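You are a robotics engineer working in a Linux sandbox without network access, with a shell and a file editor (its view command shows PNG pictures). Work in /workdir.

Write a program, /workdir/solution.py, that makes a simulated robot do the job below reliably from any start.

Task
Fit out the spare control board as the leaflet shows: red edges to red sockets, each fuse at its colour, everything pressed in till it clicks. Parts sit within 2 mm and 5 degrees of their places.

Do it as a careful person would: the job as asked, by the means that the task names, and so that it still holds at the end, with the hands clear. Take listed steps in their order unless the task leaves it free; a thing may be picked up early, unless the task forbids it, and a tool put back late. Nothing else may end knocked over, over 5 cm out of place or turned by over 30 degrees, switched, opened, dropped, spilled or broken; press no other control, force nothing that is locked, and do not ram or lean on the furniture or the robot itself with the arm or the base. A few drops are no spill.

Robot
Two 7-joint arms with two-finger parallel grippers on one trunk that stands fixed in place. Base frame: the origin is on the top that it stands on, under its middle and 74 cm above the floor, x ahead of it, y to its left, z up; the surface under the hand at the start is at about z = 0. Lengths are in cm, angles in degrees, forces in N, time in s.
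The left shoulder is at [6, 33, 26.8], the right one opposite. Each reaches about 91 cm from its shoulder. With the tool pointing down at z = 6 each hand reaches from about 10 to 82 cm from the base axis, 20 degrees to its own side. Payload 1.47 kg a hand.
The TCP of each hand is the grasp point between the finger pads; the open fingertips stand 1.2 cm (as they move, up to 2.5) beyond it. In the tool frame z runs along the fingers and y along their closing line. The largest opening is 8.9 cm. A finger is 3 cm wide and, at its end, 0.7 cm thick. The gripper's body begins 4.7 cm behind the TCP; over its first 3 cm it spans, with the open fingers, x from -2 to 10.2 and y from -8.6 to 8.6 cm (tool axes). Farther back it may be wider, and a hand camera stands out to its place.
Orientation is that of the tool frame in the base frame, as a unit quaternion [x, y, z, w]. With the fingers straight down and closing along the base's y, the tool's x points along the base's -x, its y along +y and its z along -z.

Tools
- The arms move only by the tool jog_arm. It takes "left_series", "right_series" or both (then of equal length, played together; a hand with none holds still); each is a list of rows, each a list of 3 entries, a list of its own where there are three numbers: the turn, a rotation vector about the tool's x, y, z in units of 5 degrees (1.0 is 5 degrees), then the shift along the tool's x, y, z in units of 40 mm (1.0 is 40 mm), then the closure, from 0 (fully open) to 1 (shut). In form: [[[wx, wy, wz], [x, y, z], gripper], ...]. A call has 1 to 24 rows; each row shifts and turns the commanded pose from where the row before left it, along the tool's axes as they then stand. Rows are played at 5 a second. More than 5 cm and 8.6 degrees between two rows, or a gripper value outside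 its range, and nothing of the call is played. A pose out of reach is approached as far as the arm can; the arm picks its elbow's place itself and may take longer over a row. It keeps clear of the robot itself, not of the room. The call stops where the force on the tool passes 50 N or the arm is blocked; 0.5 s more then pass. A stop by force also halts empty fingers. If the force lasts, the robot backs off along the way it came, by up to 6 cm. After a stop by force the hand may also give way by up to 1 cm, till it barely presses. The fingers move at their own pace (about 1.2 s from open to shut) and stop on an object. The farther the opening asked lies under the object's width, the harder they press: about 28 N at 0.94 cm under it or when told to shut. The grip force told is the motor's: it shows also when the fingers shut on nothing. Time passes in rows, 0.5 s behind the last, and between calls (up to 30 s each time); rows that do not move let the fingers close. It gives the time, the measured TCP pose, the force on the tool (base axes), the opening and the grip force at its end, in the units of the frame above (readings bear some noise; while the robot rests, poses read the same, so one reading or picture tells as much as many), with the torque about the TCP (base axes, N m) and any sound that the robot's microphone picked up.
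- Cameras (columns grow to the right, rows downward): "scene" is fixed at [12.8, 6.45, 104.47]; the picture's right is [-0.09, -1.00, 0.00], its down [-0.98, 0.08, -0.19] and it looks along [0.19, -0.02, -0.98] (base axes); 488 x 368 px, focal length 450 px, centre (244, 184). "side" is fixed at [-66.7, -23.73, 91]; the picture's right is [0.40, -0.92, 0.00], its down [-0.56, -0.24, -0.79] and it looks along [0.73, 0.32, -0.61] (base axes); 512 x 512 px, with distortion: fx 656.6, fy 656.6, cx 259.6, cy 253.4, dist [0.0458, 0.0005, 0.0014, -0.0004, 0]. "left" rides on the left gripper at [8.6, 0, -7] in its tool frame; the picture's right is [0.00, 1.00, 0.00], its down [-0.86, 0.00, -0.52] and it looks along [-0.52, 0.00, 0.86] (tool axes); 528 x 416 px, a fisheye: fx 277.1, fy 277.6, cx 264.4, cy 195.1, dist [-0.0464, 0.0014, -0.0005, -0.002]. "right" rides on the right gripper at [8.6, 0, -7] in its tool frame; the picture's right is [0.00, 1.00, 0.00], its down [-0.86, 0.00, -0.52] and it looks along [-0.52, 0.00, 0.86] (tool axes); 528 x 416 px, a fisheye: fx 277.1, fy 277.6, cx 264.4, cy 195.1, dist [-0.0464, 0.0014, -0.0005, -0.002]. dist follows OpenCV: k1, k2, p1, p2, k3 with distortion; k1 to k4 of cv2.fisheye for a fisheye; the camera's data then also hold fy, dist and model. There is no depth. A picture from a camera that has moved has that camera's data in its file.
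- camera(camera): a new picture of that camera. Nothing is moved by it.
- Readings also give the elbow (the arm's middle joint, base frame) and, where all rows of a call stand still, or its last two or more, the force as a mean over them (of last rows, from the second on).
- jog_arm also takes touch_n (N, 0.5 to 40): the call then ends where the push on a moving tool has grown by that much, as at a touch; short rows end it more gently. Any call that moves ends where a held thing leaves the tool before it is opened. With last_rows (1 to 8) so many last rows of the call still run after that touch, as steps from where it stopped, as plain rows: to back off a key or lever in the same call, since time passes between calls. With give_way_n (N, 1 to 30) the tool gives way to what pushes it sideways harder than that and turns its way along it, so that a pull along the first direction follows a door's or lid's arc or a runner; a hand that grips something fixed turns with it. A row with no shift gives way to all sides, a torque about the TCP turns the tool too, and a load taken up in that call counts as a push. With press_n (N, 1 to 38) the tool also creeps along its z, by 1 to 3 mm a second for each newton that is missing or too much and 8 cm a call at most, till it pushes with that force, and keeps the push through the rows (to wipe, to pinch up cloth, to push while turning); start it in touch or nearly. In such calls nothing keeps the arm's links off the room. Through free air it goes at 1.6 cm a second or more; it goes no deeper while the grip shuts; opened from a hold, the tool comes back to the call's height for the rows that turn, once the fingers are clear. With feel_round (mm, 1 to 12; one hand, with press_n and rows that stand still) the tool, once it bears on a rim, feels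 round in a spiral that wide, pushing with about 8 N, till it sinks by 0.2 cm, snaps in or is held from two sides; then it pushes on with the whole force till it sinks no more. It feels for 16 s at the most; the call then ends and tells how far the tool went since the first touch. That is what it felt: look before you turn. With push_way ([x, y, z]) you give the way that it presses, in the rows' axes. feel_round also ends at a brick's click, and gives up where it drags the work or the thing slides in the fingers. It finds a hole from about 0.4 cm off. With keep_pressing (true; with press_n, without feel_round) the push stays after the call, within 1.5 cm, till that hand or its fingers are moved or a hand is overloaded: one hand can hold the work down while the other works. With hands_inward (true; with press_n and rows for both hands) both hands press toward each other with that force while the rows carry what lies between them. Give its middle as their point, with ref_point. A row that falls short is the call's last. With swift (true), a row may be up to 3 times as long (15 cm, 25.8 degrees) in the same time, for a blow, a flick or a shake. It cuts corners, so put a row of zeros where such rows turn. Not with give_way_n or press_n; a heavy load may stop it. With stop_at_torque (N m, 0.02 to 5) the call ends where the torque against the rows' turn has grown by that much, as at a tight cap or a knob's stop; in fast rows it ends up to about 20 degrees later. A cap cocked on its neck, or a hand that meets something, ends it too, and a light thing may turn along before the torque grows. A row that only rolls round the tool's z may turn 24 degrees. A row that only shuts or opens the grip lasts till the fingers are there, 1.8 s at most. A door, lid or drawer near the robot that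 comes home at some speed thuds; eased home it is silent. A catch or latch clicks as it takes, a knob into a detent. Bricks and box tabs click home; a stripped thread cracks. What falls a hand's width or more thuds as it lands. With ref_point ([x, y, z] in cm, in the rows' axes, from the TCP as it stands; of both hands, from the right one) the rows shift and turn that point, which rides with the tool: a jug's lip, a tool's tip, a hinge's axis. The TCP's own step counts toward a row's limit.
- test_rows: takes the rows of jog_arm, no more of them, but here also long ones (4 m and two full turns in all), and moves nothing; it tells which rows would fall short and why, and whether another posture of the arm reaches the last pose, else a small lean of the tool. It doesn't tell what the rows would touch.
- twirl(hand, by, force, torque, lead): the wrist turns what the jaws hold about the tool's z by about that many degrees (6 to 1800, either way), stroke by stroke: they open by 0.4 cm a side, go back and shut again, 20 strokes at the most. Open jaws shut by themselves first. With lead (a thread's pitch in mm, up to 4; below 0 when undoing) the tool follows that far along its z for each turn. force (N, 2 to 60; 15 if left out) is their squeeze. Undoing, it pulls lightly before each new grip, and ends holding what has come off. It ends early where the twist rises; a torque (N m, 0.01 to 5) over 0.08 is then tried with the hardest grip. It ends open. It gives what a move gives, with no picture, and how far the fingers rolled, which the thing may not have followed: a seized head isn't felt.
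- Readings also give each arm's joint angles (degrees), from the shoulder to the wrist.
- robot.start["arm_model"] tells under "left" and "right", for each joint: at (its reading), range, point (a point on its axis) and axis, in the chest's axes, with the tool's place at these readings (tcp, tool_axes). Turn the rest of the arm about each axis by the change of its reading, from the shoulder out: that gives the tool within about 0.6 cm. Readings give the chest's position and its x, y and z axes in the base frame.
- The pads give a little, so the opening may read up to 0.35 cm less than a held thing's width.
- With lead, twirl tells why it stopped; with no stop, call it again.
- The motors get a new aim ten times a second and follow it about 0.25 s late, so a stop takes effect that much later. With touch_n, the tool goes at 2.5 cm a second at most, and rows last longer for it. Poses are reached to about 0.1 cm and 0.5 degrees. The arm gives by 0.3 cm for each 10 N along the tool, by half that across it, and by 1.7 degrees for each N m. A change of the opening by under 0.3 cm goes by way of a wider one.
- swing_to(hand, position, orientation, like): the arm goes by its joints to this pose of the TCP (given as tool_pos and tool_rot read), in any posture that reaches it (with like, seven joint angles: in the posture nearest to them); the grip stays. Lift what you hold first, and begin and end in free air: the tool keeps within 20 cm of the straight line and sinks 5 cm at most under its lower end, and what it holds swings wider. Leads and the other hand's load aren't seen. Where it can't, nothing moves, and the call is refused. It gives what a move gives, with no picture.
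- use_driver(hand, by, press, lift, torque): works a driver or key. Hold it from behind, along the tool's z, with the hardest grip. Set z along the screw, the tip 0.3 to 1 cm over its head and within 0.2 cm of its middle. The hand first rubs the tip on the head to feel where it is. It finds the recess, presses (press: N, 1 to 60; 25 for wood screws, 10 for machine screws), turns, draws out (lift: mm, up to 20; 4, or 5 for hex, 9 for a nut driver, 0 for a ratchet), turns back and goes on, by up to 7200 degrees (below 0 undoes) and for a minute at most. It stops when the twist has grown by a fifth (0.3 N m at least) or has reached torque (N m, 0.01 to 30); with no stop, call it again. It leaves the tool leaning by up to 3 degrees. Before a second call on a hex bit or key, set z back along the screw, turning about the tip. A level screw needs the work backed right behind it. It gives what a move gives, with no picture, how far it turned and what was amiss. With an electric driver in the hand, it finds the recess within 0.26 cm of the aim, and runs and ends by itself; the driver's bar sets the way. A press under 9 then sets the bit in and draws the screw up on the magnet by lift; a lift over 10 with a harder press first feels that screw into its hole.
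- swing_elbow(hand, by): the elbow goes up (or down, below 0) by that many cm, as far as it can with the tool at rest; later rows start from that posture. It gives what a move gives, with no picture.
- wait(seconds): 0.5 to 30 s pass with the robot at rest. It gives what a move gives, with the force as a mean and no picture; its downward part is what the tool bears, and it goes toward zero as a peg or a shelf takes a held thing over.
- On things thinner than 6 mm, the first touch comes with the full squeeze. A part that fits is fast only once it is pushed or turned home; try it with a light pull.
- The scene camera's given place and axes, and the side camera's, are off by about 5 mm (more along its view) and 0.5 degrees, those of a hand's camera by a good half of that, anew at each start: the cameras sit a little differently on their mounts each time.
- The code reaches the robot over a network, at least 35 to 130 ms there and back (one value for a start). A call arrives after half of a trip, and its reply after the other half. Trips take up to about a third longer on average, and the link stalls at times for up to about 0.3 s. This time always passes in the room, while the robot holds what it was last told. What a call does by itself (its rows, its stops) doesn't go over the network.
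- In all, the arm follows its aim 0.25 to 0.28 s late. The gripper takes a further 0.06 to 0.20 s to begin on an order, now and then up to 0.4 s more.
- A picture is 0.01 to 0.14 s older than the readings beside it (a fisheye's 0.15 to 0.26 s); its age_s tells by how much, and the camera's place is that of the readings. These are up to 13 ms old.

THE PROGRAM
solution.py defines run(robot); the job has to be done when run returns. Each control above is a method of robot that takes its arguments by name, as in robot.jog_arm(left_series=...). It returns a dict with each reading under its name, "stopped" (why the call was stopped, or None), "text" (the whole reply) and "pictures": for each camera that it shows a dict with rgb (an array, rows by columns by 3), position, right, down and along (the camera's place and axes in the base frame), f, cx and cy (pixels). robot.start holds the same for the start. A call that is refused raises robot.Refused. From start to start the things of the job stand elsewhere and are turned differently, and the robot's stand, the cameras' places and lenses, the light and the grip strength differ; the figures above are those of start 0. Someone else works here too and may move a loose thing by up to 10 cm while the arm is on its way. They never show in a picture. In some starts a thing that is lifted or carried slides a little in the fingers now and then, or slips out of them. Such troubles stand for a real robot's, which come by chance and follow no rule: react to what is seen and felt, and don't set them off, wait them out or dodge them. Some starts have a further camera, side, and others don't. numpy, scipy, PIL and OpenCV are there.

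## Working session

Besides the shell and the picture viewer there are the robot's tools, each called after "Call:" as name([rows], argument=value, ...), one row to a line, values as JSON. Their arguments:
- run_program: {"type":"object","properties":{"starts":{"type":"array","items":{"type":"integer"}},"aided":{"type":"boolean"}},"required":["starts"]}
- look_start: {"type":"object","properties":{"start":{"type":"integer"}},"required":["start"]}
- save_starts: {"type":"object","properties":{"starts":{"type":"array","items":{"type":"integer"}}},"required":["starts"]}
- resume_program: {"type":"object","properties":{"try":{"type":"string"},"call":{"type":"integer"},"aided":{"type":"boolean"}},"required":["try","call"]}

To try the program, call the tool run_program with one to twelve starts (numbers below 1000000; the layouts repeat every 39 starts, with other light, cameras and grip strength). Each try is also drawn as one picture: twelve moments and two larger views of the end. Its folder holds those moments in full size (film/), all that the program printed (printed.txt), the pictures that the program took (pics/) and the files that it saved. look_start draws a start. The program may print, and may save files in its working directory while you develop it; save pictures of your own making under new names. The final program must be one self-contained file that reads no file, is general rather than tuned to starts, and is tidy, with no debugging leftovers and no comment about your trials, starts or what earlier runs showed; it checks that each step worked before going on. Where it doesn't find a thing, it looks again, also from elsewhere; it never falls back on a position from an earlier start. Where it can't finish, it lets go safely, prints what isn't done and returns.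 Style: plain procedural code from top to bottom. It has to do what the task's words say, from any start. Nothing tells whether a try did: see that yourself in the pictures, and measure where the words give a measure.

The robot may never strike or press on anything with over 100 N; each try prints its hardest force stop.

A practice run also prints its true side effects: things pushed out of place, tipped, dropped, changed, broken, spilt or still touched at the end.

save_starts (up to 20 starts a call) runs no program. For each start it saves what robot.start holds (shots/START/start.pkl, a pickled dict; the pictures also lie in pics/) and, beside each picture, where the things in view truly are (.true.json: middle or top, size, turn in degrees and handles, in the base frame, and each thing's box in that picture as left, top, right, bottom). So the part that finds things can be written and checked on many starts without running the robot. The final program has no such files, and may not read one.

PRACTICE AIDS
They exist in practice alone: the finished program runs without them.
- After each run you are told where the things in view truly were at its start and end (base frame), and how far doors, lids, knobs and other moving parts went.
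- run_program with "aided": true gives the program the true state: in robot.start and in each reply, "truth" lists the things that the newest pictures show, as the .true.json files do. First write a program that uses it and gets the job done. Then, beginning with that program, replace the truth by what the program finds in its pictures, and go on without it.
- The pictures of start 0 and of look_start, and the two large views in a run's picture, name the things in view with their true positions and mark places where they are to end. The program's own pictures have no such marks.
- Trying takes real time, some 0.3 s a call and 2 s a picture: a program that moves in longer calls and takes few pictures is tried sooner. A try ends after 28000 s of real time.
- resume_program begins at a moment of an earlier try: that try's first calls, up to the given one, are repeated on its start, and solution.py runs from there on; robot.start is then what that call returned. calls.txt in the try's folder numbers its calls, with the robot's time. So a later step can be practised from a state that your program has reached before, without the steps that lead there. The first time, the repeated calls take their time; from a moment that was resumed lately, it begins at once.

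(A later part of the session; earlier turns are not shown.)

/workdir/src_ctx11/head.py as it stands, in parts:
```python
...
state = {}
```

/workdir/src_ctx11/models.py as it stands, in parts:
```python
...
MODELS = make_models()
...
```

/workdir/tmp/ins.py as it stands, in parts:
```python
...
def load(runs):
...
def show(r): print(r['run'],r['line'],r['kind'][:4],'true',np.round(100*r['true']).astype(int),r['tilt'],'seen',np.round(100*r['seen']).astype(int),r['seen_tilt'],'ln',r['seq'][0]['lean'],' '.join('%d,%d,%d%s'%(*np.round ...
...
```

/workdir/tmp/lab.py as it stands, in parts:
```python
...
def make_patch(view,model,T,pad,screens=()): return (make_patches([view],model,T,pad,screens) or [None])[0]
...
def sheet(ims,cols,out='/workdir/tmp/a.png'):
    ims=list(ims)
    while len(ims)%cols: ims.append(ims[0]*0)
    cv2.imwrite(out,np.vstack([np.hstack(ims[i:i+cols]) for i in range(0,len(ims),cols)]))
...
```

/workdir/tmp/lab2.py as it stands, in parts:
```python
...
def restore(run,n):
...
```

```bash
cd /workdir && cat src/models.py && cat tmp/lab2.py && grep -n "terminal" runs/032_start5/log.txt | head -12 | cut -c1-220
```

```text
# ---------------------------------------------------------------- the things, as boxes (cm)
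# Each part has its origin under its middle at the tips of its pins, with its red edge toward -x.
# The board's x runs to the right as seen from its front, its y toward the leaflet.

COLOURS = {
    "blue": (0.14, 0.2, 0.7), "gold": (0.7, 0.47, 0.06), "sky": (0.13, 0.42, 0.72), "yellow": (0.8, 0.65, 0.1),
    "red": (0.68, 0.14, 0.14), "green": (0.2, 0.58, 0.25), "plug": (0.12, 0.4, 0.15), "purple": (0.25, 0.17, 0.45),
    "orange": (0.7, 0.28, 0.07), "white": (0.7, 0.7, 0.68), "black": (0.1, 0.1, 0.1), "steel": (0.65, 0.65, 0.65),
    "pin": (0.55, 0.4, 0.15), "solder": (0.7, 0.6, 0.35), "red hole": (0.25, 0.03, 0.03),
    "black hole": (0.03, 0.03, 0.03), "chip": (0.16, 0.16, 0.16), "pcb": (0.1, 0.32, 0.2),
    "rust": (0.4, 0.16, 0.05), "shade": (0.2, 0.2, 0.2), "plate": (0.38, 0.39, 0.41),
    "grey": (0.56, 0.56, 0.57), "paper": (0.72, 0.7, 0.66)}
SIGNS = np.array([[x, y, z] for x in (0, 1) for y in (0, 1) for z in (0, 1)])
PITCH, PLATE_TOP, PCB_TOP, SOCKET_TOP = 0.254, 0.6, 1.56, 2.39
DRIVER_XS = (-5.7, -3.6, -1.5, 0.6, 2.7)
FUSE_YS = (-0.8, -2.4, -4.0)
DRIVERS = {"axis driver": "blue", "extruder driver": "gold"}
FUSES = {"red": "red fuse", "sky": "blue fuse", "yellow": "yellow fuse"}
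# The board's pin sockets: (colour, x, y, pins).
SOCKETS = ([(colour, x + side, 2.5, 8) for x in DRIVER_XS for colour, side in (("red", -0.635), ("black", 0.635))]
           + [("red", -6.2, -2.6, 13), ("black", -1.6, -2.6, 10), ("red", 0.81, -2.6, 7), ("black", 2.59, -2.6, 7)])


def block(material, x, y, width, depth, z0, z1):
    return (material, x - width / 2, x + width / 2, y - depth / 2, y + depth / 2, z0, z1)


def solid(*sizes):
    return block("", *sizes)


def spaced(count, pitch):
    return (np.arange(count) - (count - 1) / 2) * pitch


def ring(material, x, y, width, depth, wall, z0, z1):
    return ([block(material, x + side * (width - wall) / 2, y, wall, depth, z0, z1) for side in (-1, 1)]
            + [block(material, x, y + side * (depth - wall) / 2, width, wall, z0, z1) for side in (-1, 1)])


def module_boxes(colour, width, depth, edge, row_x, pins):
    """A small circuit board with a red edge, standing on a red and a black row of pins."""
    boxes = [block(colour, 0, 0, width, depth, 0.85, 1.0), block("red", (edge - width) / 2, 0, edge, depth, 1.0, 1.005)]
    for material, x, count in zip(("red", "black"), (-row_x, row_x), pins):
        boxes.append(block(material, x, 0, 0.24, count * PITCH - 0.01, 0.6, 0.85))
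        for y in spaced(count, PITCH):
            boxes += [block("pin", x, y, 0.045, 0.045, 0, 0.6), block("solder", x, y, 0.08, 0.08, 1.0, 1.03)]
    return boxes


def heatsink_boxes(colour, floor, width, depth, top, fins):
    return ([block(floor, 0, 0, width, depth, 1.0, 1.29)]
            + [block(colour, x, 0, 0.094, depth, 1.29, top) for x in spaced(fins, (width - 0.094) / (fins - 1))])


def board_boxes():
    boxes = [block("plate", 0.11, 0, 19.92, 13.14, 0, 0.58), block("pcb", 0.11, 0, 16.42, 10.45, 1.4, PCB_TOP),
             block("shade", 0.11, 0, 16, 10, 0.58, 1.4)]
    for colour, x, y, pins in SOCKETS:
        length = pins * PITCH + 0.135
        boxes += ring(colour, x, y, 0.39, length, 0.08, PCB_TOP, SOCKET_TOP)
        boxes += [block(colour, x, y + rib, 0.38, 0.06, PCB_TOP, SOCKET_TOP - 0.07) for rib in spaced(pins - 1, PITCH)]
        boxes.append(block(colour + " hole", x, y, 0.37, length - 0.02, PCB_TOP, SOCKET_TOP - 0.09))
    boxes += [block("chip", x, 0.86, 0.5, 0.4, PCB_TOP, PCB_TOP + 0.03) for x in DRIVER_XS]
    for x in (-7.15, 4.15):
        boxes += ring("black", x, 2.5, 0.71, 2.78, 0.13, PCB_TOP, 2.18)
    boxes += ring("green", 6.3, 2.7, 2.49, 1.37, 0.11, PCB_TOP, 2.48) + [("green", 5.1, 5.75, 2.97, 3.35, PCB_TOP, 2.4)]
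    for y, colour in zip(FUSE_YS, FUSES):
        boxes += ring("black", 6.2, y, 2.05, 0.65, 0.2, PCB_TOP, SOCKET_TOP)
        boxes += [block("black hole", 6.2, y, 2.0, 0.6, PCB_TOP, SOCKET_TOP - 0.05),
                  block(colour, 4.79, y, 0.6, 0.6, PCB_TOP, PCB_TOP + 0.01)]
    return boxes


def make_model(boxes, solids=None):
    """A drawable model from rows of (material, x0, x1, y0, y1, z0, z1); solids are its coarser shape."""
    spans = np.array([box[1:] for box in boxes], float).reshape(-1, 3, 2)
    lo, hi = spans.min(2), spans.max(2)
    names = sorted({box[0] for box in boxes})
    coarse = np.array([box[1:] for box in solids or boxes], float).reshape(-1, 3, 2)
    return {"lo": lo, "hi": hi, "corners": lo[:, None] + SIGNS * (hi - lo)[:, None],
            "bounds": (lo.min(0), hi.max(0)), "names": names,
            "material": np.array([names.index(box[0]) for box in boxes]),
            "colours": np.array([COLOURS[name] for name in names], float),
            "centres": coarse.mean(2), "halves": np.ptp(coarse, axis=2) / 2}


def make_models():
    models = {}
    for kind, colour in DRIVERS.items():
        models[kind] = make_model(
            module_boxes("white", 1.51, 2.02, 0.2, 0.635, (8, 8)) + heatsink_boxes(colour, colour, 1.09, 1.38, 2.18, 5),
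            [solid(0, 0, 1.52, 2.03, 0.6, 1.0), solid(0, 0, 1.1, 1.4, 1.0, 2.2), solid(0, 0, 1.34, 1.86, 0, 0.6)])
    for colour, kind in FUSES.items():
        models[kind] = make_model(
            [block(colour, 0, 0, 1.88, 0.48, 0.64, 1.81)]
            + [block("steel", x, 0, 0.5, 0.07, 0, 0.64) for x in (-0.47, 0.47)],
            [solid(0, 0, 1.9, 0.5, 0.64, 1.82), solid(0, 0, 1.46, 0.08, 0, 0.64)])
    models["terminal block"] = make_model(
        [block("green", 0, 0, 2.28, 1.28, 0.9, 2.24), ("plug", -0.5, 1.05, -0.485, 0.485, 0, 0.9),
         ("plug", -1.05, -0.5, -0.485, 0.17, 0, 0.9)]
        + [block("black", x, -0.64, 0.33, 0.01, 1.22, 1.71) for x in spaced(4, 0.51)]
        + [block("steel", x, 0.1, 0.25, 0.25, 2.24, 2.25) for x in spaced(4, 0.51)],
        [solid(0, 0, 2.3, 1.3, 0.9, 2.25), solid(0, 0, 2.1, 0.97, 0, 0.9)])
    models["radio module"] = make_model(
        module_boxes("black", 2.09, 2.8, 0.24, 0.89, (7, 7)) + [block("steel", 0, -0.3, 1.42, 1.74, 1.0, 1.42)],
        [solid(0, 0, 2.1, 2.8, 0.85, 1.0), solid(0, -0.3, 1.44, 1.76, 1.0, 1.42), solid(0, 0, 2.03, 1.8, 0, 0.85)])
    models["host module"] = make_model(
        module_boxes("purple", 5.49, 3.97, 0.31, 2.3, (13, 10)) + heatsink_boxes("steel", "plate", 3.39, 2.99, 2.1, 11),
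        [solid(0, 0, 5.5, 4.0, 0.85, 1.0), solid(0, 0, 3.4, 3.0, 1.0, 2.1), solid(0, 0, 4.85, 3.3, 0, 0.85)])
    fan = [block("orange", 0, 0, 11.88, 4.18, 2.73, 2.98), block("rust", 0, 0, 1.3, 4.16, 2.98, 2.985)]
    for side in (-1, 1):
        fan += [block("orange", side * 5.65, 0, 0.58, 4.18, 0.6, 2.73),
                block("orange", side * 5.65, 0, 0.3, 2.4, 0, 0.6),
                block("black", side * 2.6, 0, 3.98, 3.98, 2.98, 3.98)]
    models["fan bridge"] = make_model(fan)
    plate = block("grey", 0, 0, 17, 11, 0, PLATE_TOP)
    models["driver holder"] = make_model(
        [plate] + [block("grey", 2.78 * k, 2.8 if k % 2 else -2.8, 1.02, 1.8, 0.5, 1.38) for k in range(-2, 3)])
    models["module holder"] = make_model(
        [plate, block("grey", -3.85, 2.45, 4.3, 3, 0.5, 1.4), block("grey", 4.78, 2.45, 1.55, 2.2, 0.5, 1.4)]
        + [block("grey", 2.22 + x, -3.1, 2.3, 0.8, 0.5, 1.46) for x in spaced(3, 4.03)])
    models["board"] = make_model(
        board_boxes(),
        [solid(0.11, 0, 19.95, 13.15, 0, 0.65), solid(0.11, 0, 16.45, 10.45, 0.6, PCB_TOP + 0.03),
         solid(6.3, 2.7, 2.5, 1.4, 1, 2.48)]
        + [solid(x, y, 0.42, pins * PITCH + 0.14, 1, SOCKET_TOP) for _, x, y, pins in SOCKETS]
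        + [solid(x, 2.5, 0.72, 2.8, 1, 2.2) for x in (-7.15, 4.15)]
        + [solid(6.2, y, 2.06, 0.66, 1, SOCKET_TOP) for y in FUSE_YS])
    return models


MODELS = make_models()
BENCH = (make_model([("grey", -300, 300, -300, 300, -20, 0)]), np.eye(4))

# The ways to grip each kind: a box round its upright (width, depth, bottom, top), the axes across which it can be held
# for pressing it in, and those that only serve to carry it.
GRIPS = {**{kind: [(1.1, 1.4, 1.0, 2.2, "x", "y"), (1.52, 2.03, 0.6, 1.0, "x", "y"), (0.2, 1.0, 0, 2.18, "", "z")]
            for kind in DRIVERS},
         **{kind: [(1.9, 0.5, 0.64, 1.82, "xy", ""), (0.5, 0.08, 0, 1.82, "", "z")] for kind in FUSES.values()},
         "terminal block": [(2.3, 1.3, 0.9, 2.25, "xy", ""), (1.2, 0.5, 0, 2.25, "", "z")],
         "radio module": [(1.44, 1.2, 1.0, 1.42, "x", ""), (2.1, 2.8, 0.85, 1.0, "", "xy")],
         "host module": [(3.4, 3.0, 1.0, 2.1, "x", "y"), (5.5, 4.0, 0.85, 1.0, "", "xy")],
         "fan bridge": [(11.88, 4.18, 2.73, 2.98, "y", "")]}
# For passing a part from hand to hand: the first hand grips it below this height, the second above.
WAISTS = {**{kind: 1.42 for kind in DRIVERS}, **{kind: 1.2 for kind in FUSES.values()},
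          "terminal block": 1.55, "host module": 1.42}
# The leaflet's steps: kind, seated place on the board, and height of the rim that the pins meet first.
STEPS = ([("axis driver", (x, 2.5, 1.8), SOCKET_TOP) for x in DRIVER_XS[:4]]
         + [("extruder driver", (DRIVER_XS[4], 2.5, 1.8), SOCKET_TOP)]
         + [(kind, (6.2, y, 1.75), SOCKET_TOP) for kind, y in zip(FUSES.values(), FUSE_YS)]
         + [("terminal block", (6.3, 2.7, 1.57), 2.48), ("radio module", (1.7, -2.6, 1.8), SOCKET_TOP),
            ("host module", (-3.9, -2.6, 1.8), SOCKET_TOP), ("fan bridge", (-1.5, 2.5, 1.58), 2.18)])
PLACES = {kind: place for kind, place, _ in STEPS}
COUNTS = {kind: sum(step[0] == kind for step in STEPS) for kind, _, _ in STEPS}
EITHER_WAY_ROUND = (*FUSES.values(), "fan bridge")
# Pins in rows can slip down beside their sockets, so these parts are fitted with the fingers closing across the rows.
ON_PIN_ROWS = (*DRIVERS, "radio module", "host module")
exec(open('/workdir/tmp/lab.py').read())
def pics(run):
    return [f for f in sorted(glob.glob(f'/workdir/runs/{run}/pics/*.png'),key=lambda f:int(os.path.basename(f).split('_')[0])) if not os.path.basename(f).startswith('000')]
def restore(run,n):
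    d=pickle.load(open(f'/workdir/runs/{run}/v{n:03d}.pkl','rb')); s=int(run.split('start')[1])
    if state.get('run')!=run:
        f=f'/workdir/runs/{run}/start.pkl'
        if os.path.exists(f):
            state.clear(); state.update(state_defaults,readings=pickle.load(open(f,'rb')),random=np.random.default_rng(0),sightings={h:[] for h in HANDS},fingertips={}); state['arms']={h:read_arm_model(h) for h in HANDS}
        else: begin(s)
        state.update(run=run,active='left',setbacks=0,tried=[],hints=[])
    state.update({k:v for k,v in d['state'].items() if v is not None}); state['readings'].update(d['readings'])
    state['tool']={h:tool_pose(h) for h in HANDS}
    pic=dict(d['pic'],rgb=cv2.imread(pics(run)[n-1])[:,:,::-1].copy())
    if state.get('board') is not None: note_obstacles()
    return make_view(d['cam'],pic)
def closest(hand,q,other=None):
    arm=state['arms'][hand]; c=arm_balls(hand,q)[0]; r=arm['radii']; L=arm['links']; out={}
    def g(a,ra,b,rb): 
        d=np.linalg.norm(a[:,None]-b[None],axis=-1)-ra[:,None]-rb[None]; return round(d.min(),1)
    out['trunk']=g(c,r,TRUNK_BALLS[:,:3],TRUNK_BALLS[:,3]); o=state['arms'][other_hand(hand)]['column']; out['ocol']=g(c,r,o[:,:3],o[:,3])
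    o=arm['column']; out['col']=g(c[L>=4],r[L>=4],o[:,:3],o[:,3])
    for n,(a,b) in dict(l1=(L==1,L>=4),l2=(L==2,L>=5),l34=((L==3)|(L==4),L==6)).items(): out[n]=g(c[a],r[a],c[b],r[b])
    out['wall']=[round((box_distance(c,[w])-r).min(),1) for w in state['walls']]
    return out,tool_frames(hand,q)[0][:3,3].round(1)
def restate(run,n):
    d=pickle.load(open(f'/workdir/runs/{run}/v{n:03d}.pkl','rb'))
    state.clear(); state.update(state_defaults,readings=pickle.load(open(f'/workdir/runs/{run}/start.pkl','rb')),random=np.random.default_rng(0),sightings={h:[] for h in HANDS},fingertips={}); state['arms']={h:read_arm_model(h) for h in HANDS}
    state.update(run=run,active=d['cam'],setbacks=0,tried=[],hints=[])
    state.update({k:v for k,v in d['state'].items() if v is not None}); state['readings'].update(d['readings'])
    state['tool']={h:tool_pose(h) for h in HANDS}
    clear_map(); state['map']['weight']+=1; note_obstacles()
def put(hand,q): state['readings'][hand+'_joint angles']=list(q); state['tool'][hand]=tool_frames(hand,q)[0]
61:  identify at [ 3.6  -8.2   0.68] [6.9 0.  1.2 4.5 0.  0.  0.  0.  1.9] terminal block [ 3.26 -7.9   1.22] up [ 1.    0.04 -0.05] [err 0,-10,14 tilt 93/0] sh 0.90 fi 0.58 hue 0.93 lead 0.00 g 517 GOOD
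62:  refit terminal block [ 3.26 -7.87  1.14] up [ 1.  0. -0.] [err 1,-7,6 tilt 90/0] moved [ 0.   -0.03 -0.14 -1.74 -3.07  0.53] sh 0.90 fi 0.55 hue 0.93 lead 0.00 g 526 GOOD
665:PLAN terminal block [ 3.26 -7.87  1.14] up [ 1.  0. -0.] [err 1,-7,6 tilt 90/0] HAND right cost 4.00 grip 1,1 bite 0.47 tip [-0.7   0.   -0.13] lean 0 | left cost 0.70 grip 1,1 bite 0.56 tip [-0.11  0.    1.69] lean 
670:  refit terminal block [ 3.35 -7.79  1.13] up [1.   0.01 0.  ] [err 9,0,5 tilt 90/0] moved [-0.04 -0.13 -0.02 -0.22 -0.02  1.78] sh 0.78 fi 0.45 hue 0.91 lead 0.00 g 103 GOOD
673:  refit terminal block [ 3.35 -7.78  1.14] up [1.   0.01 0.01] [err 9,2,6 tilt 90/0] moved [ 0.01 -0.01  0.01 -0.15 -0.09  0.32] sh 0.61 fi 0.22 hue 0.90 lead 0.00 g 79 GOOD
687:  meeting terminal block [14.05  8.74  8.75] up [0.87 0.15 0.47] [err -11,13,7 tilt 62/31] moved [ 0.11  0.03 -0.   -0.42  1.1  -0.41] sh 0.41 fi 0.24 hue 0.95 lead 0.00 g 88 bad
690:  meeting terminal block [14.03  8.75  8.76] up [0.87 0.15 0.47] [err -13,14,8 tilt 62/31] moved [ 0.02  0.01  0.   -0.   -0.59 -0.22] sh -0.11 fi -0.04 hue 0.95 lead 0.00 g -24 bad
783:PLAN terminal block [ 0.4  13.1   0.99] up [0. 0. 1.] [err 17,-11,-19 tilt 0/90] FIT left cost 0.43 grip 1,1 bite 0.93 tip [0.1  0.   1.37] lean 5 -> 5 to [6.3  2.7  1.57]
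789:  refit terminal block [ 0.28 13.12  1.09] up [0. 0. 1.] [err 5,-9,-9 tilt 0/90] moved [ 0.1   0.07  0.1   0.12 -0.    0.94] sh 0.92 fi 0.81 hue 0.95 lead 0.00 g 343 GOOD
792:  refit terminal block [ 0.32 13.13  1.11] up [ 0. -0.  1.] [err 9,-7,-7 tilt 0/90] moved [-0.01 -0.04  0.02  0.12 -0.1  -0.1 ] sh 0.92 fi 0.84 hue 0.95 lead 0.00 g 452 GOOD
878:PLAN terminal block [ 6.4  13.04  1.03] up [-0.  0.  1.] [err 1,5,-15 tilt 0/90] FIT left cost 0.45 grip 1,1 bite 0.98 tip [0.18 0.   1.27] lean 0 -> 0 to [6.3  2.7  1.57]
883:  refit terminal block [ 6.44 13.    1.09] up [0. 0. 1.] [err 6,0,-9 tilt 0/90] moved [-0.06 -0.01  0.06 -0.47  0.   -1.17] sh 0.86 fi 0.68 hue 0.95 lead 0.00 g 371 GOOD
```

```bash
cd /workdir && cat src/vision.py src/dev.py
```

```text
# ---------------------------------------------------------------- fitting box models to pictures

FAR = np.float32(1e4)
FACE_NORMALS = np.repeat(np.eye(3), 2, 0) * np.tile([-1, 1], 3)[:, None]


def bounding_corners(model):
    lo, hi = model["bounds"]
    return lo + SIGNS * (hi - lo)


def middle_of(model):
    return sum(model["bounds"]) / 2


def blur(image, sigma):
    return cv2.GaussianBlur(image, (0, 0), sigma, borderType=cv2.BORDER_REPLICATE).reshape(image.shape)


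def sample_rays(view, density):
    """Rays (3, rows, columns) through the whole picture; staggered, so that straight edges fall evenly."""
    cache = state.setdefault("rays", {})
    key = (view["name"], density)
    if key not in cache:
        v, u = np.indices((int(view["rgb"].shape[0] * density), int(view["rgb"].shape[1] * density)))
        pixels = np.dstack([u + (v * 0.618) % 1, v + (u * 0.618) % 1]) / density - 0.5
        cache[key] = np.ascontiguousarray(rays(view["lens"], pixels).transpose(2, 0, 1), np.float32)
    return cache[key]


def window_round(view, points, pad):
    """The pixel box (left, top, right, bottom) that holds these points, or None if they are out of view."""
    local = apply(inverse(view["camera"]), points)
    pixels = project(view["lens"], np.vstack([local, (local + local[::-1][np.argsort(local[:, 0])]) / 2]))
    size = np.array(view["rgb"].shape[1::-1])
    lo = np.clip(np.floor((pixels.min(0) - pad) / 4) * 4, 0, size).astype(int)
    hi = np.clip(np.ceil((pixels.max(0) + pad) / 4) * 4, 0, size).astype(int)
    return (*lo, *hi) if (hi - lo).min() >= 12 and local[:, 2].max() > 1 else None


def cast(model, T, view, window, density):
    """Depth and box number for each ray of the window; also the rays and their origin in the model's frame."""
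    left, top, right, bottom = (int(edge * density) for edge in window)
    camera = inverse(T) @ view["camera"]
    along = np.tensordot(camera[:3, :3].astype(np.float32), sample_rays(view, density)[:, top:bottom, left:right], 1)
    reciprocal = 1 / (along + np.float32(1e-12))
    local = apply(inverse(camera), model["corners"])
    pixels = (project(view["lens"], local) + 0.5) * density - [left, top]
    span = (pixels.max(1) - pixels.min(1)).max(1, keepdims=True)
    pad = 1.5 + span * span / (1000 * density)
    size = [right - left, bottom - top]
    first = np.clip(pixels.min(1) - pad, 0, size).astype(int)
    last = np.clip(pixels.max(1) + pad + 1, 0, size).astype(int)
    lo = (model["lo"] - camera[:3, 3]).astype(np.float32)[..., None, None]
    hi = (model["hi"] - camera[:3, 3]).astype(np.float32)[..., None, None]
    depth = np.full(size[::-1], FAR)
    number = np.full(size[::-1], -1, np.int32)
    for i in np.flatnonzero((last > first).all(1) & (local[..., 2].max(1) > 0.5)):
        area = np.s_[first[i, 1]:last[i, 1], first[i, 0]:last[i, 0]]
        a, b = lo[i] * reciprocal[(slice(None),) + area], hi[i] * reciprocal[(slice(None),) + area]
        enter = np.minimum(a, b).max(0)
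        hit = (enter < np.maximum(a, b).min(0)) & (enter < depth[area]) & (enter > 0)
        np.copyto(depth[area], enter, where=hit)
        number[area][hit] = i
    return depth, number, along, camera[:3, 3].astype(np.float32)


def make_patches(views, model, T, pad, screens=()):
    """The pieces of the views round a model, with the (model, pose) pairs that may hide some of it."""
    windows = [window_round(view, apply(T, bounding_corners(model)), pad) for view in views]
    return [{"view": view, "window": window, "screens": list(screens) + view["fingers"], "layers": {}}
            for view, window in zip(views, windows) if window is not None]


def patch_layer(patch, scale, density):
    """The patch's pixels at a scale, their weights, and the depth of what may hide the model."""
    if (scale, density) not in patch["layers"]:
        view, (left, top, right, bottom) = patch["view"], patch["window"]
        size = (int((right - left) * scale), int((bottom - top) * scale))
        image = cv2.resize(view["rgb"][top:bottom, left:right], size, interpolation=cv2.INTER_AREA)
        usable = cv2.resize(view["usable"][top:bottom, left:right], size, interpolation=cv2.INTER_AREA)
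        depth = np.full((size[1] * density, size[0] * density), FAR)
        for model, T in patch["screens"]:
            depth = np.minimum(depth, cast(model, T, view, patch["window"], scale * density)[0])
        patch["layers"][scale, density] = image, usable, depth
    return patch["layers"][scale, density]


def colour_priors(model, T, groups, up):
    """Expected colour of each (material, face) group, and how firmly it is held: shade and gloss are loose."""
    albedo = model["colours"][groups // 6]
    facing = FACE_NORMALS[groups % 6] @ T[:3, :3].T @ up
    expected = albedo * (0.74 + 0.26 * facing)[:, None]
    gloss = np.where(facing > 0.6, 0.5, 0.07) + 0.6 * (np.ptp(albedo, axis=1) < 0.1 * albedo.max(1)) * albedo[:, 0]
    spread = (0.4 ** 2 * albedo[:, :, None] * albedo[:, None, :] + (gloss ** 2)[:, None, None]
              + 0.06 ** 2 * np.eye(3))
    return expected, 0.06 ** 2 * np.linalg.inv(spread)


def compare(model, T, patch, level, slopes=True):
    """Draws the model into the patch in the best fitting colours and tells how well that matches.

    Gives the cost with and without the model, and the normal equations for a nudge about the model's origin.
    """
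    scale, density, sigma, sharpen = level
    view = patch["view"]
    image, usable, screen = patch_layer(patch, scale, density)
    height, width = usable.shape
    depth, number, along, origin = cast(model, T, view, patch["window"], scale * density)
    hit = (number >= 0) & (depth < screen + 0.1)
    if hit.sum() < 6:
        return None

    def shrink(layers):
        return cv2.resize(layers.astype(np.float32), (width, height), interpolation=cv2.INTER_AREA)

    hidden = cv2.dilate(shrink((number >= 0) & ~hit), np.ones((3, 3), np.uint8))
    mask = (usable * (hidden < 0.1))[..., None]
    boxes, direction = number[hit], along[:, hit].T
    entry = (np.where(direction > 0, model["lo"][boxes], model["hi"][boxes]) - origin) / (direction + 1e-12)
    axis = entry.argmax(1)
    faces = 2 * axis + (direction[np.arange(len(axis)), axis] < 0)
    groups, members = np.unique(model["material"][boxes] * 6 + faces, return_inverse=True)
    count = len(groups)
    label = np.full(hit.shape, count)
    label[hit] = members
    rows, columns = np.nonzero(hit)
    cover = np.bincount(((rows // density) * width + columns // density) * count + members,
                        minlength=height * width * count).reshape(height, width, count)
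    cover = cover.astype(np.float32) / density ** 2
    if "ground" in patch and not sharpen:
        behind = shrink(patch["ground"])
    else:
        outside = (cv2.dilate(shrink(number >= 0), np.ones((3, 3), np.uint8)) < 0.05) * usable + 1e-5
        outside = np.dstack([image * outside[..., None], outside]).astype(np.float32)
        behind = blur(outside, 2.0) + 0.02 * cv2.blur(outside, (21, 21))
        behind = behind[..., :3] / behind[..., 3:]

    def filtered(layers, own):
        layers = blur(blur(layers, own) * mask if own else layers * mask, sigma)
        return (layers - sharpen * blur(layers, 2.0)).reshape(height * width, -1)

    lens_blur = 0.62 * scale
    empty = 1 - blur(cover.sum(2), lens_blur)[..., None]
    target, basis = filtered(image - empty * behind, 0), filtered(cover, lens_blur)
    expected, firmness = colour_priors(model, T, groups, view["up"])
    firmness = firmness * (0.5 * (basis ** 2).sum(0) + 0.02)[:, None, None]
    prior = np.zeros((count, 3, count, 3))
    prior[np.arange(count), :, np.arange(count), :] = firmness
    prior = prior.reshape(3 * count, 3 * count)
    tolerance = 0.22 * (1 - 0.65 * sharpen)
    weight = np.ones((height * width, 1), np.float32)
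    for _ in range(2):
        system = np.kron(basis.T @ (basis * weight), np.eye(3)) + prior
        colours = np.linalg.solve(system, (basis.T @ (target * weight)).ravel() + prior @ expected.ravel())
        residual = target - basis @ colours.reshape(-1, 3).astype(np.float32)
        squared = (residual ** 2).sum(1, keepdims=True) / tolerance ** 2
        weight = 1 / np.sqrt(1 + squared)
    off = colours - expected.ravel()
    plain = 2 * np.sqrt(1 + (filtered(image - behind, 0) ** 2).sum(1) / tolerance ** 2) - 2
    misfit, odd_colours = 2 * np.sqrt(1 + squared[:, 0]) - 2, off @ prior @ off / tolerance ** 2
    own = empty.ravel() < 0.97
    materials = (cover * mask).reshape(-1, count) @ np.eye(len(model["names"]), dtype=np.float32)[groups // 6]
    result = {"cost": float(misfit.sum() + odd_colours), "plain": float(plain.sum()),
              "contrast": float(plain[own].sum()), "gain": float((plain - misfit)[own].sum() - odd_colours),
              "tints": materials.T ** 2 @ np.c_[tint_of(image).reshape(-1, 2), np.ones(len(own))] / scale ** 2}
    if not slopes:
        return result

    palette = np.vstack([colours.reshape(-1, 3), np.zeros(3)]).astype(np.float32)
    to_camera = inverse(view["camera"]) @ T
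    change = np.zeros((height * width, 18), np.float32)
    for axis, (down, right) in enumerate(((0, 1), (1, 0))):
        rows, columns = np.nonzero(label[down:, right:] != label[:label.shape[0] - down, :label.shape[1] - right])
        pair = (rows, columns), (rows + down, columns + right)
        shades = [palette[label[at]] + (label[at] == count)[:, None] * behind[at[0] // density, at[1] // density]
                  for at in pair]
        second = depth[pair[1]] < depth[pair[0]]
        at = rows + down * second, columns + right * second
        point = origin + along[:, at[0], at[1]].T * depth[at][:, None]
        local = apply(to_camera, point)
        moved = project(view["lens"], local[:, None] + 0.01 * np.vstack([np.zeros(3), view["camera"][:3, :3]]))
        flow = (moved[:, 1:, axis] - moved[:, :1, axis]) * (100 * scale)
        flow = np.hstack([flow, np.cross(point @ T[:3, :3].T, flow)])
        values = ((shades[0] - shades[1])[:, :, None] * flow[:, None, :] / (2 * density)).reshape(-1, 18)
        for at in pair:
            np.add.at(change, (at[0] // density) * width + at[1] // density, values.astype(np.float32))
    J = filtered(change.reshape(height, width, 18), lens_blur).reshape(-1, 3, 6)
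    weighted = (J * weight[:, :, None]).reshape(-1, 6)
    coupling = (basis.T @ weighted.reshape(-1, 18)).reshape(3 * count, 6)
    result["H"] = (weighted.T @ J.reshape(-1, 6) - coupling.T @ np.linalg.solve(system, coupling)) / tolerance ** 2
    result["g"] = weighted.T @ residual.ravel() / tolerance ** 2
    return result


# Levels of detail: picture scale, rays per pixel and side, extra blur, and how much of the smooth part is dropped.
COARSE, ROUGH, MEDIUM, FINE = (0.25, 2, 1.6, 0.0), (0.5, 1, 1.3, 0.0), (0.5, 2, 0.7, 0.6), (1, 2, 0.6, 0.95)


def firmness_of(shift, degrees):
    """Information matrix for these standard deviations (one number or one per axis)."""
    return np.diag(1 / np.r_[np.broadcast_to(shift, 3), np.radians(np.broadcast_to(degrees, 3))] ** 2)


def in_axes(information, T):
    """An information matrix that was given in the axes of T, in the outer axes."""
    turned = np.kron(np.eye(2), T[:3, :3])
    return turned @ information @ turned.T


def refine(model, T, patches, levels, anchor=None):
    """Gauss-Newton on the pose. anchor is (pose, information): what is known beforehand.

    Gives the pose, the last comparison of each patch, and the information about the pose.
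    """
    known, information = anchor or (T, np.zeros((6, 6)))
    results, H = [], np.zeros((6, 6))
    for level, rounds in levels:
        best, least, step = T, np.inf, np.zeros(6)
        for _ in range(rounds):
            trial = [r for r in (compare(model, T, patch, level) for patch in patches) if r]
            if not trial:
                return best, results, H
            off = difference(known, T)
            cost = sum(r["cost"] for r in trial) + off @ information @ off
            if cost > 1.02 * least:
                step = 0.35 * step
            else:
                best, least, results, H = T, cost, trial, sum(r["H"] for r in trial)
                to_middle = np.eye(6)
                to_middle[:3, 3:] = np.cross(T[:3, :3] @ middle_of(model), np.eye(3))
                damping = to_middle.T @ firmness_of(0.8, 25) @ to_middle
                step = 1.3 * np.linalg.solve(H + information + damping, sum(r["g"] for r in trial) + information @ off)
            T = nudged(best, step)
            if step @ H @ step < 0.0003 * sum(r["plain"] for r in results):
                break
    return T, results, H
import pickle, copy
np.set_printoptions(precision=2, suppress=True, linewidth=250)
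DEV={'n':0,'t0':time.time(),'truth':[],'cpu':0,'where':{}}
def log(*a):
    with open('log.txt','a') as f: print(*a,file=f)
def deg(d): return np.r_[d[:3],np.degrees(d[3:])]
def onb(p): return apply(inverse(state['board']),p) if state.get('board') is not None else np.array(p)
def vs(j): return 'sh %.2f fi %.2f hue %.2f lead %.2f g %d %s'%(j['share'],j['fine'],j['hue'],j['lead'],j['gain'],'GOOD' if j['good'] else 'bad')
def er(kind,T):
    c=apply(T,middle_of(MODELS[kind])); th=[t for t in DEV['truth'] if t['name'].split()[-1]==kind.split()[-1]]
    if th:
        t=min(th,key=lambda t:np.linalg.norm(c-t['centre']))
        if np.linalg.norm(c-t['centre'])<3: return "[err %d,%d,%d tilt %d/%d]"%(*np.round(100*(c-t['centre'])@state['board'][:3,:3]),np.degrees(np.arccos(min(1,T[2,2]))).round(),t['tilt'])
    return ''
def ps(kind,T): return f"{kind} {onb(apply(T,middle_of(MODELS[kind])))} up {T[2,:3]} {er(kind,T)}"
def trace(name,a,r):
    if name in('ranked',): return
    if name=='picture' and state['readings']['clock']>1700: raise RuntimeError('dev time cap')
    if name in('swing_to','jog_arm'): DEV['cpu']=time.process_time()
    if name=='refused': log('REFUSED',a,r)
    elif name=='picture':
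        DEV['n']+=1
        keep={k:copy.deepcopy(state.get(k)) for k in('board','mount','leaflet','holders','parts','held','camera_in_tool','parking','walls')}
        pickle.dump(dict(pic={k:v for k,v in a.items() if k!='rgb'},cam=r['name'],state=keep,readings={k:v for k,v in state['readings'].items() if k not in('pictures','text','arm_model','truth')}),open(f"v{DEV['n']:03d}.pkl",'wb'))
        log(f"  pic {DEV['n']} {r['name']}")
    elif name in('swing_to','jog_arm'):
        h=a.get('hand') or ('left' if 'left_series' in a else 'right')
        log('    ',name[:3],h[0],'t',r['clock'],onb(r[h+'_tool_pos']),'lean %.0f'%np.degrees(np.arccos(min(1,-tool_pose(h)[2,2]))),'gap',r[h+'_finger_gap'],'F',r[h+'_wrist_force'],('dq %.0f'%np.abs(np.array(r[h+'_joint angles'])-a['like']).max()) if 'like' in a else '',
            ('STOP '+r['stopped'].replace('the force on the tool changed by as much as was asked','touch').split(';')[0][:120]) if r['stopped'] else '',('HEARD '+str(r['heard'])) if r.get('heard') else '','real %.0f'%(time.time()-DEV['t0']))
    elif name=='board': log('board score %.2f'%a,[(round(f[0],2),round(f[1],2)) for f in r])
    elif name=='holder': log('holder score %.2f'%a,[round(f[2],2) for f in r],onb(r[0][1][:3,3]),{h:deg(difference(state['mount'][h],np.eye(4))) for h in HANDS})
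    elif name=='calibrated': log('calibrated tips',list(a),{h:deg(difference(r[h],np.eye(4))) for h in HANDS},state['board'][:3,3])
    elif name=='identify': log('  identify at',onb(a[1]),a[2].round(1),ps(a[0],r[0]),vs(r[1]))
    elif name=='refit': log('  refit',ps(a['kind'],r[0]),'moved',deg(difference(r[0],a['pose'])),vs(r[1]))
    elif name=='plan':
        ln=lambda T:round(np.degrees(np.arccos(-T[2,2])))*(1 if T[2,0]>0 else -1); m=r
        ds=lambda m:f"{m['hand']} cost {m['cost']:.2f} grip {int(m['centre'][2]>.95)},{m['axis']} bite {m['bite']:.2f} tip {apply(m['tool'],[0,0,finger_tip(m['width'])])}"
        if m is None: t='None'
        elif 'taker' in m: t=f"HAND {ds(m)} lean {ln(a['pose']@m['tool'])} | {ds(m['taker'])} lean {ln(m['taker']['goal']@m['taker']['tool'])} meet {onb(m['meeting'][:3,3]).round()} {ln(m['meeting']@m['tool'])} {ln(m['meeting']@m['taker']['tool'])}"
        else: t=f"{'FIT' if m['fitting'] else 'down'} {ds(m)} lean {ln(a['pose']@m['tool'])} -> {ln(m['goal']@m['tool'])} to {onb(m['goal'][:3,3])}"
        log('PLAN',ps(a['kind'],a['pose']),t)
    elif name=='meeting': log('  meeting',ps(a['kind'],a['pose']),'moved',deg(r[0]),vs(r[1]))
    elif name in('at grasp','pushed'): log('  '+name,'tool off',np.kron(np.eye(2),state['board'][:3,:3].T)@deg(difference(state['tool'][a],r)))
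    elif name=='over seat': log('  over seat: tool off',np.kron(np.eye(2),state['board'][:3,:3].T)@deg(difference(state['tool'][a],r[0])),'board seen',deg(difference(r[1],state['board'])))
    elif name=='held':
        h=next(h for h in HANDS if state['held'][h] is a); T=state['tool'][h]@r[0]
        log('  held change',deg(difference(r[0],a['in_hand'])),'slid %.2f'%r[1],vs(r[2]),'was',er(a['kind'],state['tool'][h]@a['in_hand']),'now',er(a['kind'],T))
    elif name=='seated': log('SEATED?',ps(a['kind'],a['pose']),vs(r))
    elif name=='off seat':
        if r[0]<1 and r[2]<90: log('  off seat %.2f %.2f %.1f'%r)
    elif name=='sits': log('  sits',a,'%.1f'%r)
    elif name=='travel':
        if r!='there': log('  TRAVEL',a[0],r,'zone' if a[2] else '',joints_of(a[0]).round(),travel_gaps(a[0],joints_of(a[0]),a[2])[0],a[1].round(),travel_gaps(a[0],a[1],a[2])[0])
    elif name=='shove': log('SHOVE',ps(a['kind'],a['pose']),r and (r['hand'],round(r['cost'],1),onb(apply(r['start'],[0,0,finger_tip(0)])),(r['end']-r['start'])[:3,3]@state['board'][:3,:3],lean_of(r['start'][None])))
    elif name=='mishap':
        import traceback; log('MISHAP',traceback.format_exc())
    else: log(name,a,r)
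_run=run
def run(robot):
    pickle.dump({k:v for k,v in robot.start.items() if k!='pictures'},open('start.pkl','wb'))
    def note(r):
        th=r.get('truth'); th=th['things'] if isinstance(th,dict) else th
        if th is not None:
            DEV['truth']=th
            for t in th:
                if t['name'][-4:] in('flet','lder') and state.get('board') is not None and abs(onb(t['centre'])[0])<55:
                    w=(t['centre'],t['yaw']); o=DEV['where'].setdefault(t['name'],w)
                    if o!=w: log('MOVED',t['name'],o,w); DEV['where'][t['name']]=w
        return r
    class Wrapped:
        start=robot.start; Refused=robot.Refused
        def camera(self,**k): return note(robot.camera(**k))
        def __getattr__(self,n): return getattr(robot,n)
        def swing_to(self,**k):
            h=k['hand']; rec=dict(hand=h,q0=joints_of(h),like=np.array(k['like']),other=joints_of(other_hand(h)),t0=state['readings']['clock'],gap=state['readings'][h+'_finger_gap'],held=state['held'][h] is not None,cpu=time.process_time()-DEV['cpu'])
            try:
                r=robot.swing_to(**k); rec.update(q1=np.array(r[h+'_joint angles']),t1=r['clock'],stopped=r['stopped'],text=r['text'][:200]); return r
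            finally:
                with open('swings.pkl','ab') as f: pickle.dump(rec,f)
    try: _run(Wrapped())
    except Exception:
        import traceback; log(traceback.format_exc()); raise
```

```bash
cd /workdir && cat tmp/lab.py | head -60; sed -n 50,64p runs/032_start5/log.txt | cut -c1-150; sed -n 783,793p runs/032_start5/log.txt | cut -c1-100
```

```text
import os; os.environ['OMP_NUM_THREADS']=os.environ['OPENBLAS_NUM_THREADS']='1'
import sys,glob,pickle,time,json,re
for f in 'head geom models arm motion vision views search parts grasp plan finding job'.split():
    if os.path.exists(f'/workdir/src/{f}.py'): exec(compile(open(f'/workdir/src/{f}.py').read().replace('    if not slopes:\n','    result.update(colours=colours.reshape(-1,3),cover=cover,behind=behind,mask=mask,residual=residual)\n    if not slopes:\n'),f,'exec'))
cv2.setNumThreads(1)
def make_patch(view,model,T,pad,screens=()): return (make_patches([view],model,T,pad,screens) or [None])[0]
np.set_printoptions(precision=3,suppress=True,linewidth=200)
def trace(*a): pass
def deg(d): return np.r_[d[:3],np.degrees(d[3:])]
TRUTH=pickle.load(open('/workdir/tmp/truth.pkl','rb'))
state_defaults={'wall margin':2.0}
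def begin(s):
    st=pickle.load(open(f'/workdir/shots/{s%39 if not os.path.exists(f"/workdir/shots/{s}") else s}/start.pkl','rb')); state.clear()
    state.update(state_defaults,readings=dict(st),random=np.random.default_rng(0),mount={h:np.eye(4) for h in HANDS},held={h:None for h in HANDS},sightings={h:[] for h in HANDS},fingertips={},parts=[],holders=[])
    state['arms']={h:read_arm_model(h) for h in HANDS}
    state['camera_in_tool']={h:inverse(tool_pose(h))@camera_frame(st['pictures'][h]) for h in HANDS}
    return st
def load(f,mount=False):
    d=pickle.load(open(f,'rb')); c=d['cam']
    state['readings'][c+'_finger_gap']=d['gap']
    if 'readings' in d: state['readings'].update(d['readings'])
    else:
        for h in HANDS: state['readings'][h+'_joint angles']=[0,0,0,0,0,0,0]
    if mount: state['mount']=d['mount']
    state['camera_in_tool']=d['cit']
    v=make_view(c,d['pic']); v['file']=f; v['d']=d; return v
def show(model,T,patch,size=None):
    r=compare(model,T,patch,FINE,False) if patch else None
    if r is None: return (np.zeros((size,size*2,3),np.uint8))
    im=patch_layer(patch,1,2)[0]
    syn=blur((r['cover']@r['colours']+(1-r['cover'].sum(2))[...,None]*r['behind']).astype(np.float32),.62)*r['mask']
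    o=np.hstack([im,syn])
    o=(np.clip(o,0,1)**.8*255).astype(np.uint8)[:,:,::-1]
    if size:
        k=size/max(im.shape[:2]); o=cv2.resize(o,None,fx=k,fy=k,interpolation=cv2.INTER_CUBIC)[:size,:2*size]
        o=cv2.copyMakeBorder(o,0,size-o.shape[0],0,2*size-o.shape[1],0)
    return o
def sheet(ims,cols,out='/workdir/tmp/a.png'):
    ims=list(ims)
    while len(ims)%cols: ims.append(ims[0]*0)
    cv2.imwrite(out,np.vstack([np.hstack(ims[i:i+cols]) for i in range(0,len(ims),cols)]))
def u8(a): return (np.clip(a if a.ndim==3 else np.dstack([a]*3),0,1)*255).astype(np.uint8)[:,:,::-1].copy()
def scatter(xs,ys,size=420,label=''):
    im=np.full((size,size,3),255,np.uint8); xs=np.array(xs,float); ys=np.array(ys,float)
    f=lambda v:(v-v.min())/(np.ptp(v)+1e-9)*(size-40)+20
    for x,y in zip(f(xs),f(ys)): cv2.circle(im,(int(x),int(size-y)),2,(200,0,0),-1)
    cv2.putText(im,'%s x %.1f..%.1f y %.1f..%.1f'%(label,xs.min(),xs.max(),ys.min(),ys.max()),(4,12),0,.42,(0,0,0)); return im
     swi r t 84.8 [ 6.72 -1.09 15.78] lean 27 gap 0.02 F [0.2, 0.3, 0.0] dq 4   real 194
     swi r t 86.7 [ 2.64 -7.4  13.79] lean 28 gap 0.02 F [-0.3, 0.1, 0.8] dq 1   real 197
  pic 15 right
     swi r t 89.1 [ 4.68  3.97 21.25] lean 23 gap 0.02 F [0.0, 1.1, -0.1] dq 1   real 202
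     swi r t 90.7 [10.26 14.78 26.91] lean 17 gap 0.02 F [-0.8, 0.9, -0.9] dq 5   real 204
     swi r t 92.3 [18.77 23.79 31.09] lean 9 gap 0.02 F [0.6, -0.5, -0.7] dq 0   real 205
     swi r t 93.9 [29.3  29.99 33.83] lean 0 gap 0.02 F [-0.8, 0.3, -1.0] dq 1   real 208
     swi l t 96.5 [ -4.34 -15.86  13.73] lean 28 gap 0.0 F [0.5, -0.6, 0.0] dq 0   real 211
  pic 16 left
  identify at [  3.6  -16.6    0.68] [12.6  0.   0.6  0.   7.7  0.   1.8  0.   0. ] fan bridge [  2.96 -17.43   2.01] up [0. 0. 1.] [err -1,-2,2 tilt 
  refit fan bridge [  2.97 -17.43   2.  ] up [0. 0. 1.] [err 0,-2,2 tilt 0/0] moved [-0.01 -0.01 -0.01 -0.11  0.04  0.05] sh 0.93 fi 0.79 hue 0.89 lea
  identify at [ 3.6  -8.2   0.68] [6.9 0.  1.2 4.5 0.  0.  0.  0.  1.9] terminal block [ 3.26 -7.9   1.22] up [ 1.    0.04 -0.05] [err 0,-10,14 tilt 9
  refit terminal block [ 3.26 -7.87  1.14] up [ 1.  0. -0.] [err 1,-7,6 tilt 90/0] moved [ 0.   -0.03 -0.14 -1.74 -3.07  0.53] sh 0.90 fi 0.55 hue 0.9
     swi l t 103.8 [21.01  5.03 11.13] lean 15 gap 0.0 F [-0.1, -1.1, 0.3] dq 3   real 237
  pic 17 left
PLAN terminal block [ 0.4  13.1   0.99] up [0. 0. 1.] [err 17,-11,-19 tilt 0/90] FIT left cost 0.43 
     swi l t 1056.9 [ 8.33  7.76 13.83] lean 11 gap 0.0 F [0.0, 0.2, 0.3] dq 0   real 1998
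     swi l t 1058.7 [ 0.46 12.81  9.17] lean 5 gap 0.0 F [-0.3, 1.0, 0.4] dq 6   real 2000
     jog l t 1060.0 [ 0.48 12.8   9.16] lean 5 gap 2.1 F [-0.1, 0.3, 0.6]    real 2001
     jog l t 1061.2 [ 0.52 12.81  7.85] lean 5 gap 2.1 F [-0.1, 0.7, -0.3]    real 2003
  pic 128 left
  refit terminal block [ 0.28 13.12  1.09] up [0. 0. 1.] [err 5,-9,-9 tilt 0/90] moved [ 0.1   0.07 
     jog l t 1063.9 [ 0.42 12.92  4.73] lean 5 gap 2.1 F [-0.5, -0.1, -0.3]    real 2008
  pic 129 left
  refit terminal block [ 0.32 13.13  1.11] up [ 0. -0.  1.] [err 9,-7,-7 tilt 0/90] moved [-0.01 -0.
     jog l t 1066.1 [ 0.37 12.87  3.82] lean 5 gap 2.1 F [0.3, 0.6, -0.5]    real 2012
```

```bash
cd /workdir && cat > tmp/t1.py <<'E'
exec(open('/workdir/tmp/lab2.py').read())
run='032_start5'; k='terminal block'; M=MODELS[k]; ims=[]
d=pickle.load(open(f'runs/{run}/v017.pkl','rb')); part=[p for p in d['state']['parts'] if p['kind']==k][0]
for n in (15,16):
    v=restore(run,n); ims.append(show(M,part['pose'],make_patch(v,M,part['pose'],16),300))
for n in (128,129):
    v=restore(run,n); p=[p for p in state['parts'] if p['kind']==k][0]
    ims.append(show(M,p['pose'],make_patch(v,M,p['pose'],16),300))
sheet(ims,2)
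E
python tmp/t1.py
```

```text
(no output)
```

View /workdir/tmp/a.png

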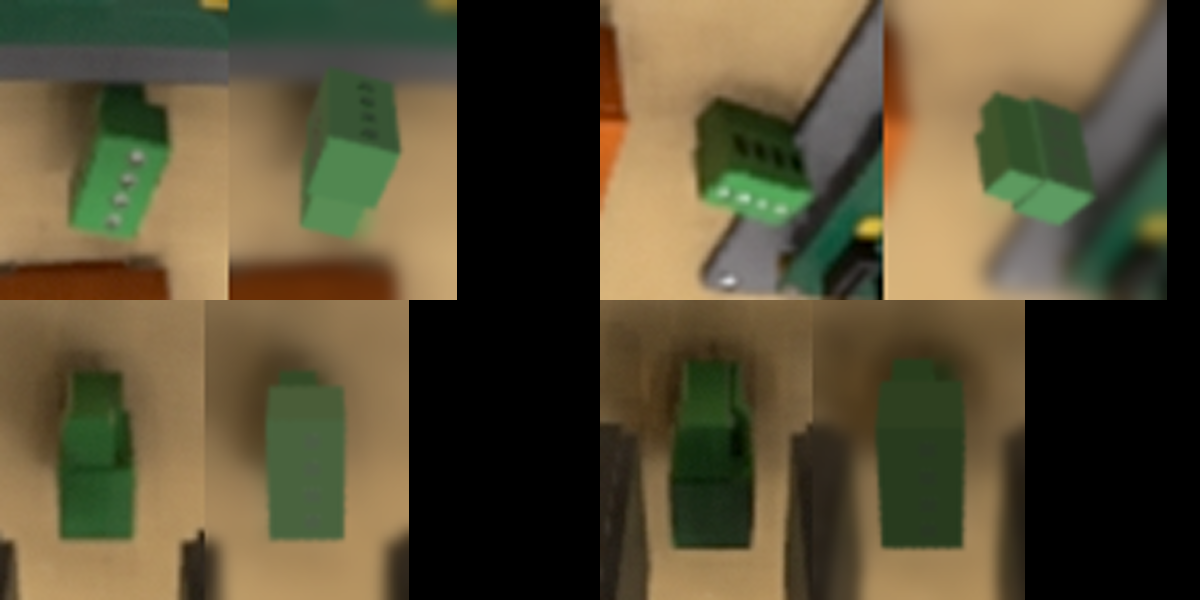

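```bash
cd /workdir && cat tmp/s1.py; cat tmp/ed.py; cat src/geom.py | head -70; ls runs | sed 's/_start.*//' | sort | uniq -c | tail -14; df -h . | tail -1
```

```text
exec(open('/workdir/tmp/lab2.py').read()); exec(open('/workdir/tmp/p1.py').read().split('\n',1)[1].split("if len(sys.argv)>1")[0])
def case(run,line):
    L=open(f'/workdir/runs/{run}/log.txt').read().splitlines(); n=next(int(l.split()[1]) for l in L[line:] if l.startswith('  pic'))
    n0=next(int(l.split()[1]) for l in L[line::-1] if l.startswith('  pic'))
    return L,n0,n
def rebuild(run,line,kind):
    L,n0,n=case(run,line); m=re.search(r'\[(.*?)\] up',L[line]); at=np.array(m[1].split(),float)
    V=[restore(run,k) for k in (n0-1,n0)]; restate(run,n0)
    state['parts']=[p for p in state['parts'] if p['seated'] or p['kind']!=kind]
    update_map(V); T=recognise(V,apply(state['board'],at),kind); part=dict(kind=kind,pose=T,seated=False); state['parts'].append(part); refit(part,V,.1)
    clear_map(); state['map']['weight']+=1; note_obstacles()
    return part
if sys.argv[0].endswith('s1.py'):
  for run,line,kind in (('028_start25',739,'radio module'),('028_start1',505,'blue fuse'),('028_start1',399,'blue fuse'),('028_start6',538,'yellow fuse')):
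    part=rebuild(run,line,kind); print(run,apply(inverse(state['board']),centre_of(part)),part['pose'][2,:3])
    t=time.time(); p,m=plan_move(part,PLACES[kind]); print(p['kind'],desc(p,m),m and m.get('goal',np.eye(4))[2,:3],round(time.time()-t))
    for i in range(3):
        t=time.time(); r=plan_shove(part); print(r and (r['hand'],round(r['cost'],1),apply(inverse(state['board'])@r['start'],[0,0,finger_tip(0)]),(r['end']-r['start'])[:3,3]@state['board'][:3,:3],lean_of(r['start'][None]),state['board'][:3,:3].T@r['start'][:3,0]),round(time.time()-t,1))
def sub(f,a,b,n=1):
    s=open(f'/workdir/src/{f}.py').read(); assert s.count(a)>=1,(f,a); open(f'/workdir/src/{f}.py','w').write(s.replace(a,b) if n==0 else s.replace(a,b,n))
def redef(f,name,text):
    import re
    s=open(f'/workdir/src/{f}.py').read(); m=re.search(r'^def %s\(.*?(?=^\S|\Z)'%name,s,re.S|re.M); assert m,name
    open(f'/workdir/src/{f}.py','w').write(s[:m.start()]+(text.strip('\n')+'\n\n\n' if text else '')+s[m.end():])
# ---------------------------------------------------------------- geometry

UP = np.array([0.0, 0.0, 1.0])
POINT_DOWN = np.diag([-1.0, 1.0, -1.0])


def unit(v):
    return np.asarray(v, float) / (np.linalg.norm(v) + 1e-12)


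def turn(axis, degrees):
    axis = np.eye(3)["xyz".index(axis)] if isinstance(axis, str) else unit(axis)
    return cv2.Rodrigues(axis * np.radians(degrees))[0]


def frame(rot=None, pos=(0, 0, 0)):
    T = np.eye(4)
    T[:3, :3] = np.eye(3) if rot is None else rot
    T[:3, 3] = pos
    return T


def inverse(T):
    return frame(T[:3, :3].T, -T[:3, :3].T @ T[:3, 3])


def apply(T, points):
    return np.asarray(points, float) @ T[:3, :3].T + T[:3, 3]


def shifted(T, by):
    return frame(T[:3, :3], T[:3, 3] + by)


def rotation_vector(rot):
    return Rotation.from_matrix(rot).as_rotvec()


def nudged(T, step):
    """T shifted by step[:3] and turned about its own origin by step[3:], both in the outer axes."""
    return frame(cv2.Rodrigues(np.array(step[3:], float))[0] @ T[:3, :3], T[:3, 3] + step[:3])


def difference(A, B):
    """The step that nudges B onto A."""
    return np.r_[A[:3, 3] - B[:3, 3], rotation_vector(A[:3, :3] @ B[:3, :3].T)]


def apart(A, B):
    step = difference(A, B)
    return np.linalg.norm(step[:3]), np.degrees(np.linalg.norm(step[3:]))


def heading(T, axis=0):
    return np.degrees(np.arctan2(T[1, axis], T[0, axis]))


# ---------------------------------------------------------------- cameras


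def camera_frame(picture):
    u, _, vt = np.linalg.svd(np.column_stack([picture["right"], picture["down"], picture["along"]]))
    return frame(u @ vt, picture["position"])


def lens_of(picture):
    return {"f": np.array([picture["f"], picture.get("fy", picture["f"])]),
            "centre": np.array([picture["cx"], picture["cy"]]),
            "dist": np.array(picture.get("dist", np.zeros(5)), float),
            "fisheye": picture.get("model") == "fisheye"}
      2 019
      8 020
      8 021
      1 022
      8 023
      1 024
      1 025
      1 026
     10 027
     12 028
     12 029
      2 030
     12 031
     12 032
/dev/vda        252G  5.0G   77G   7% /
```

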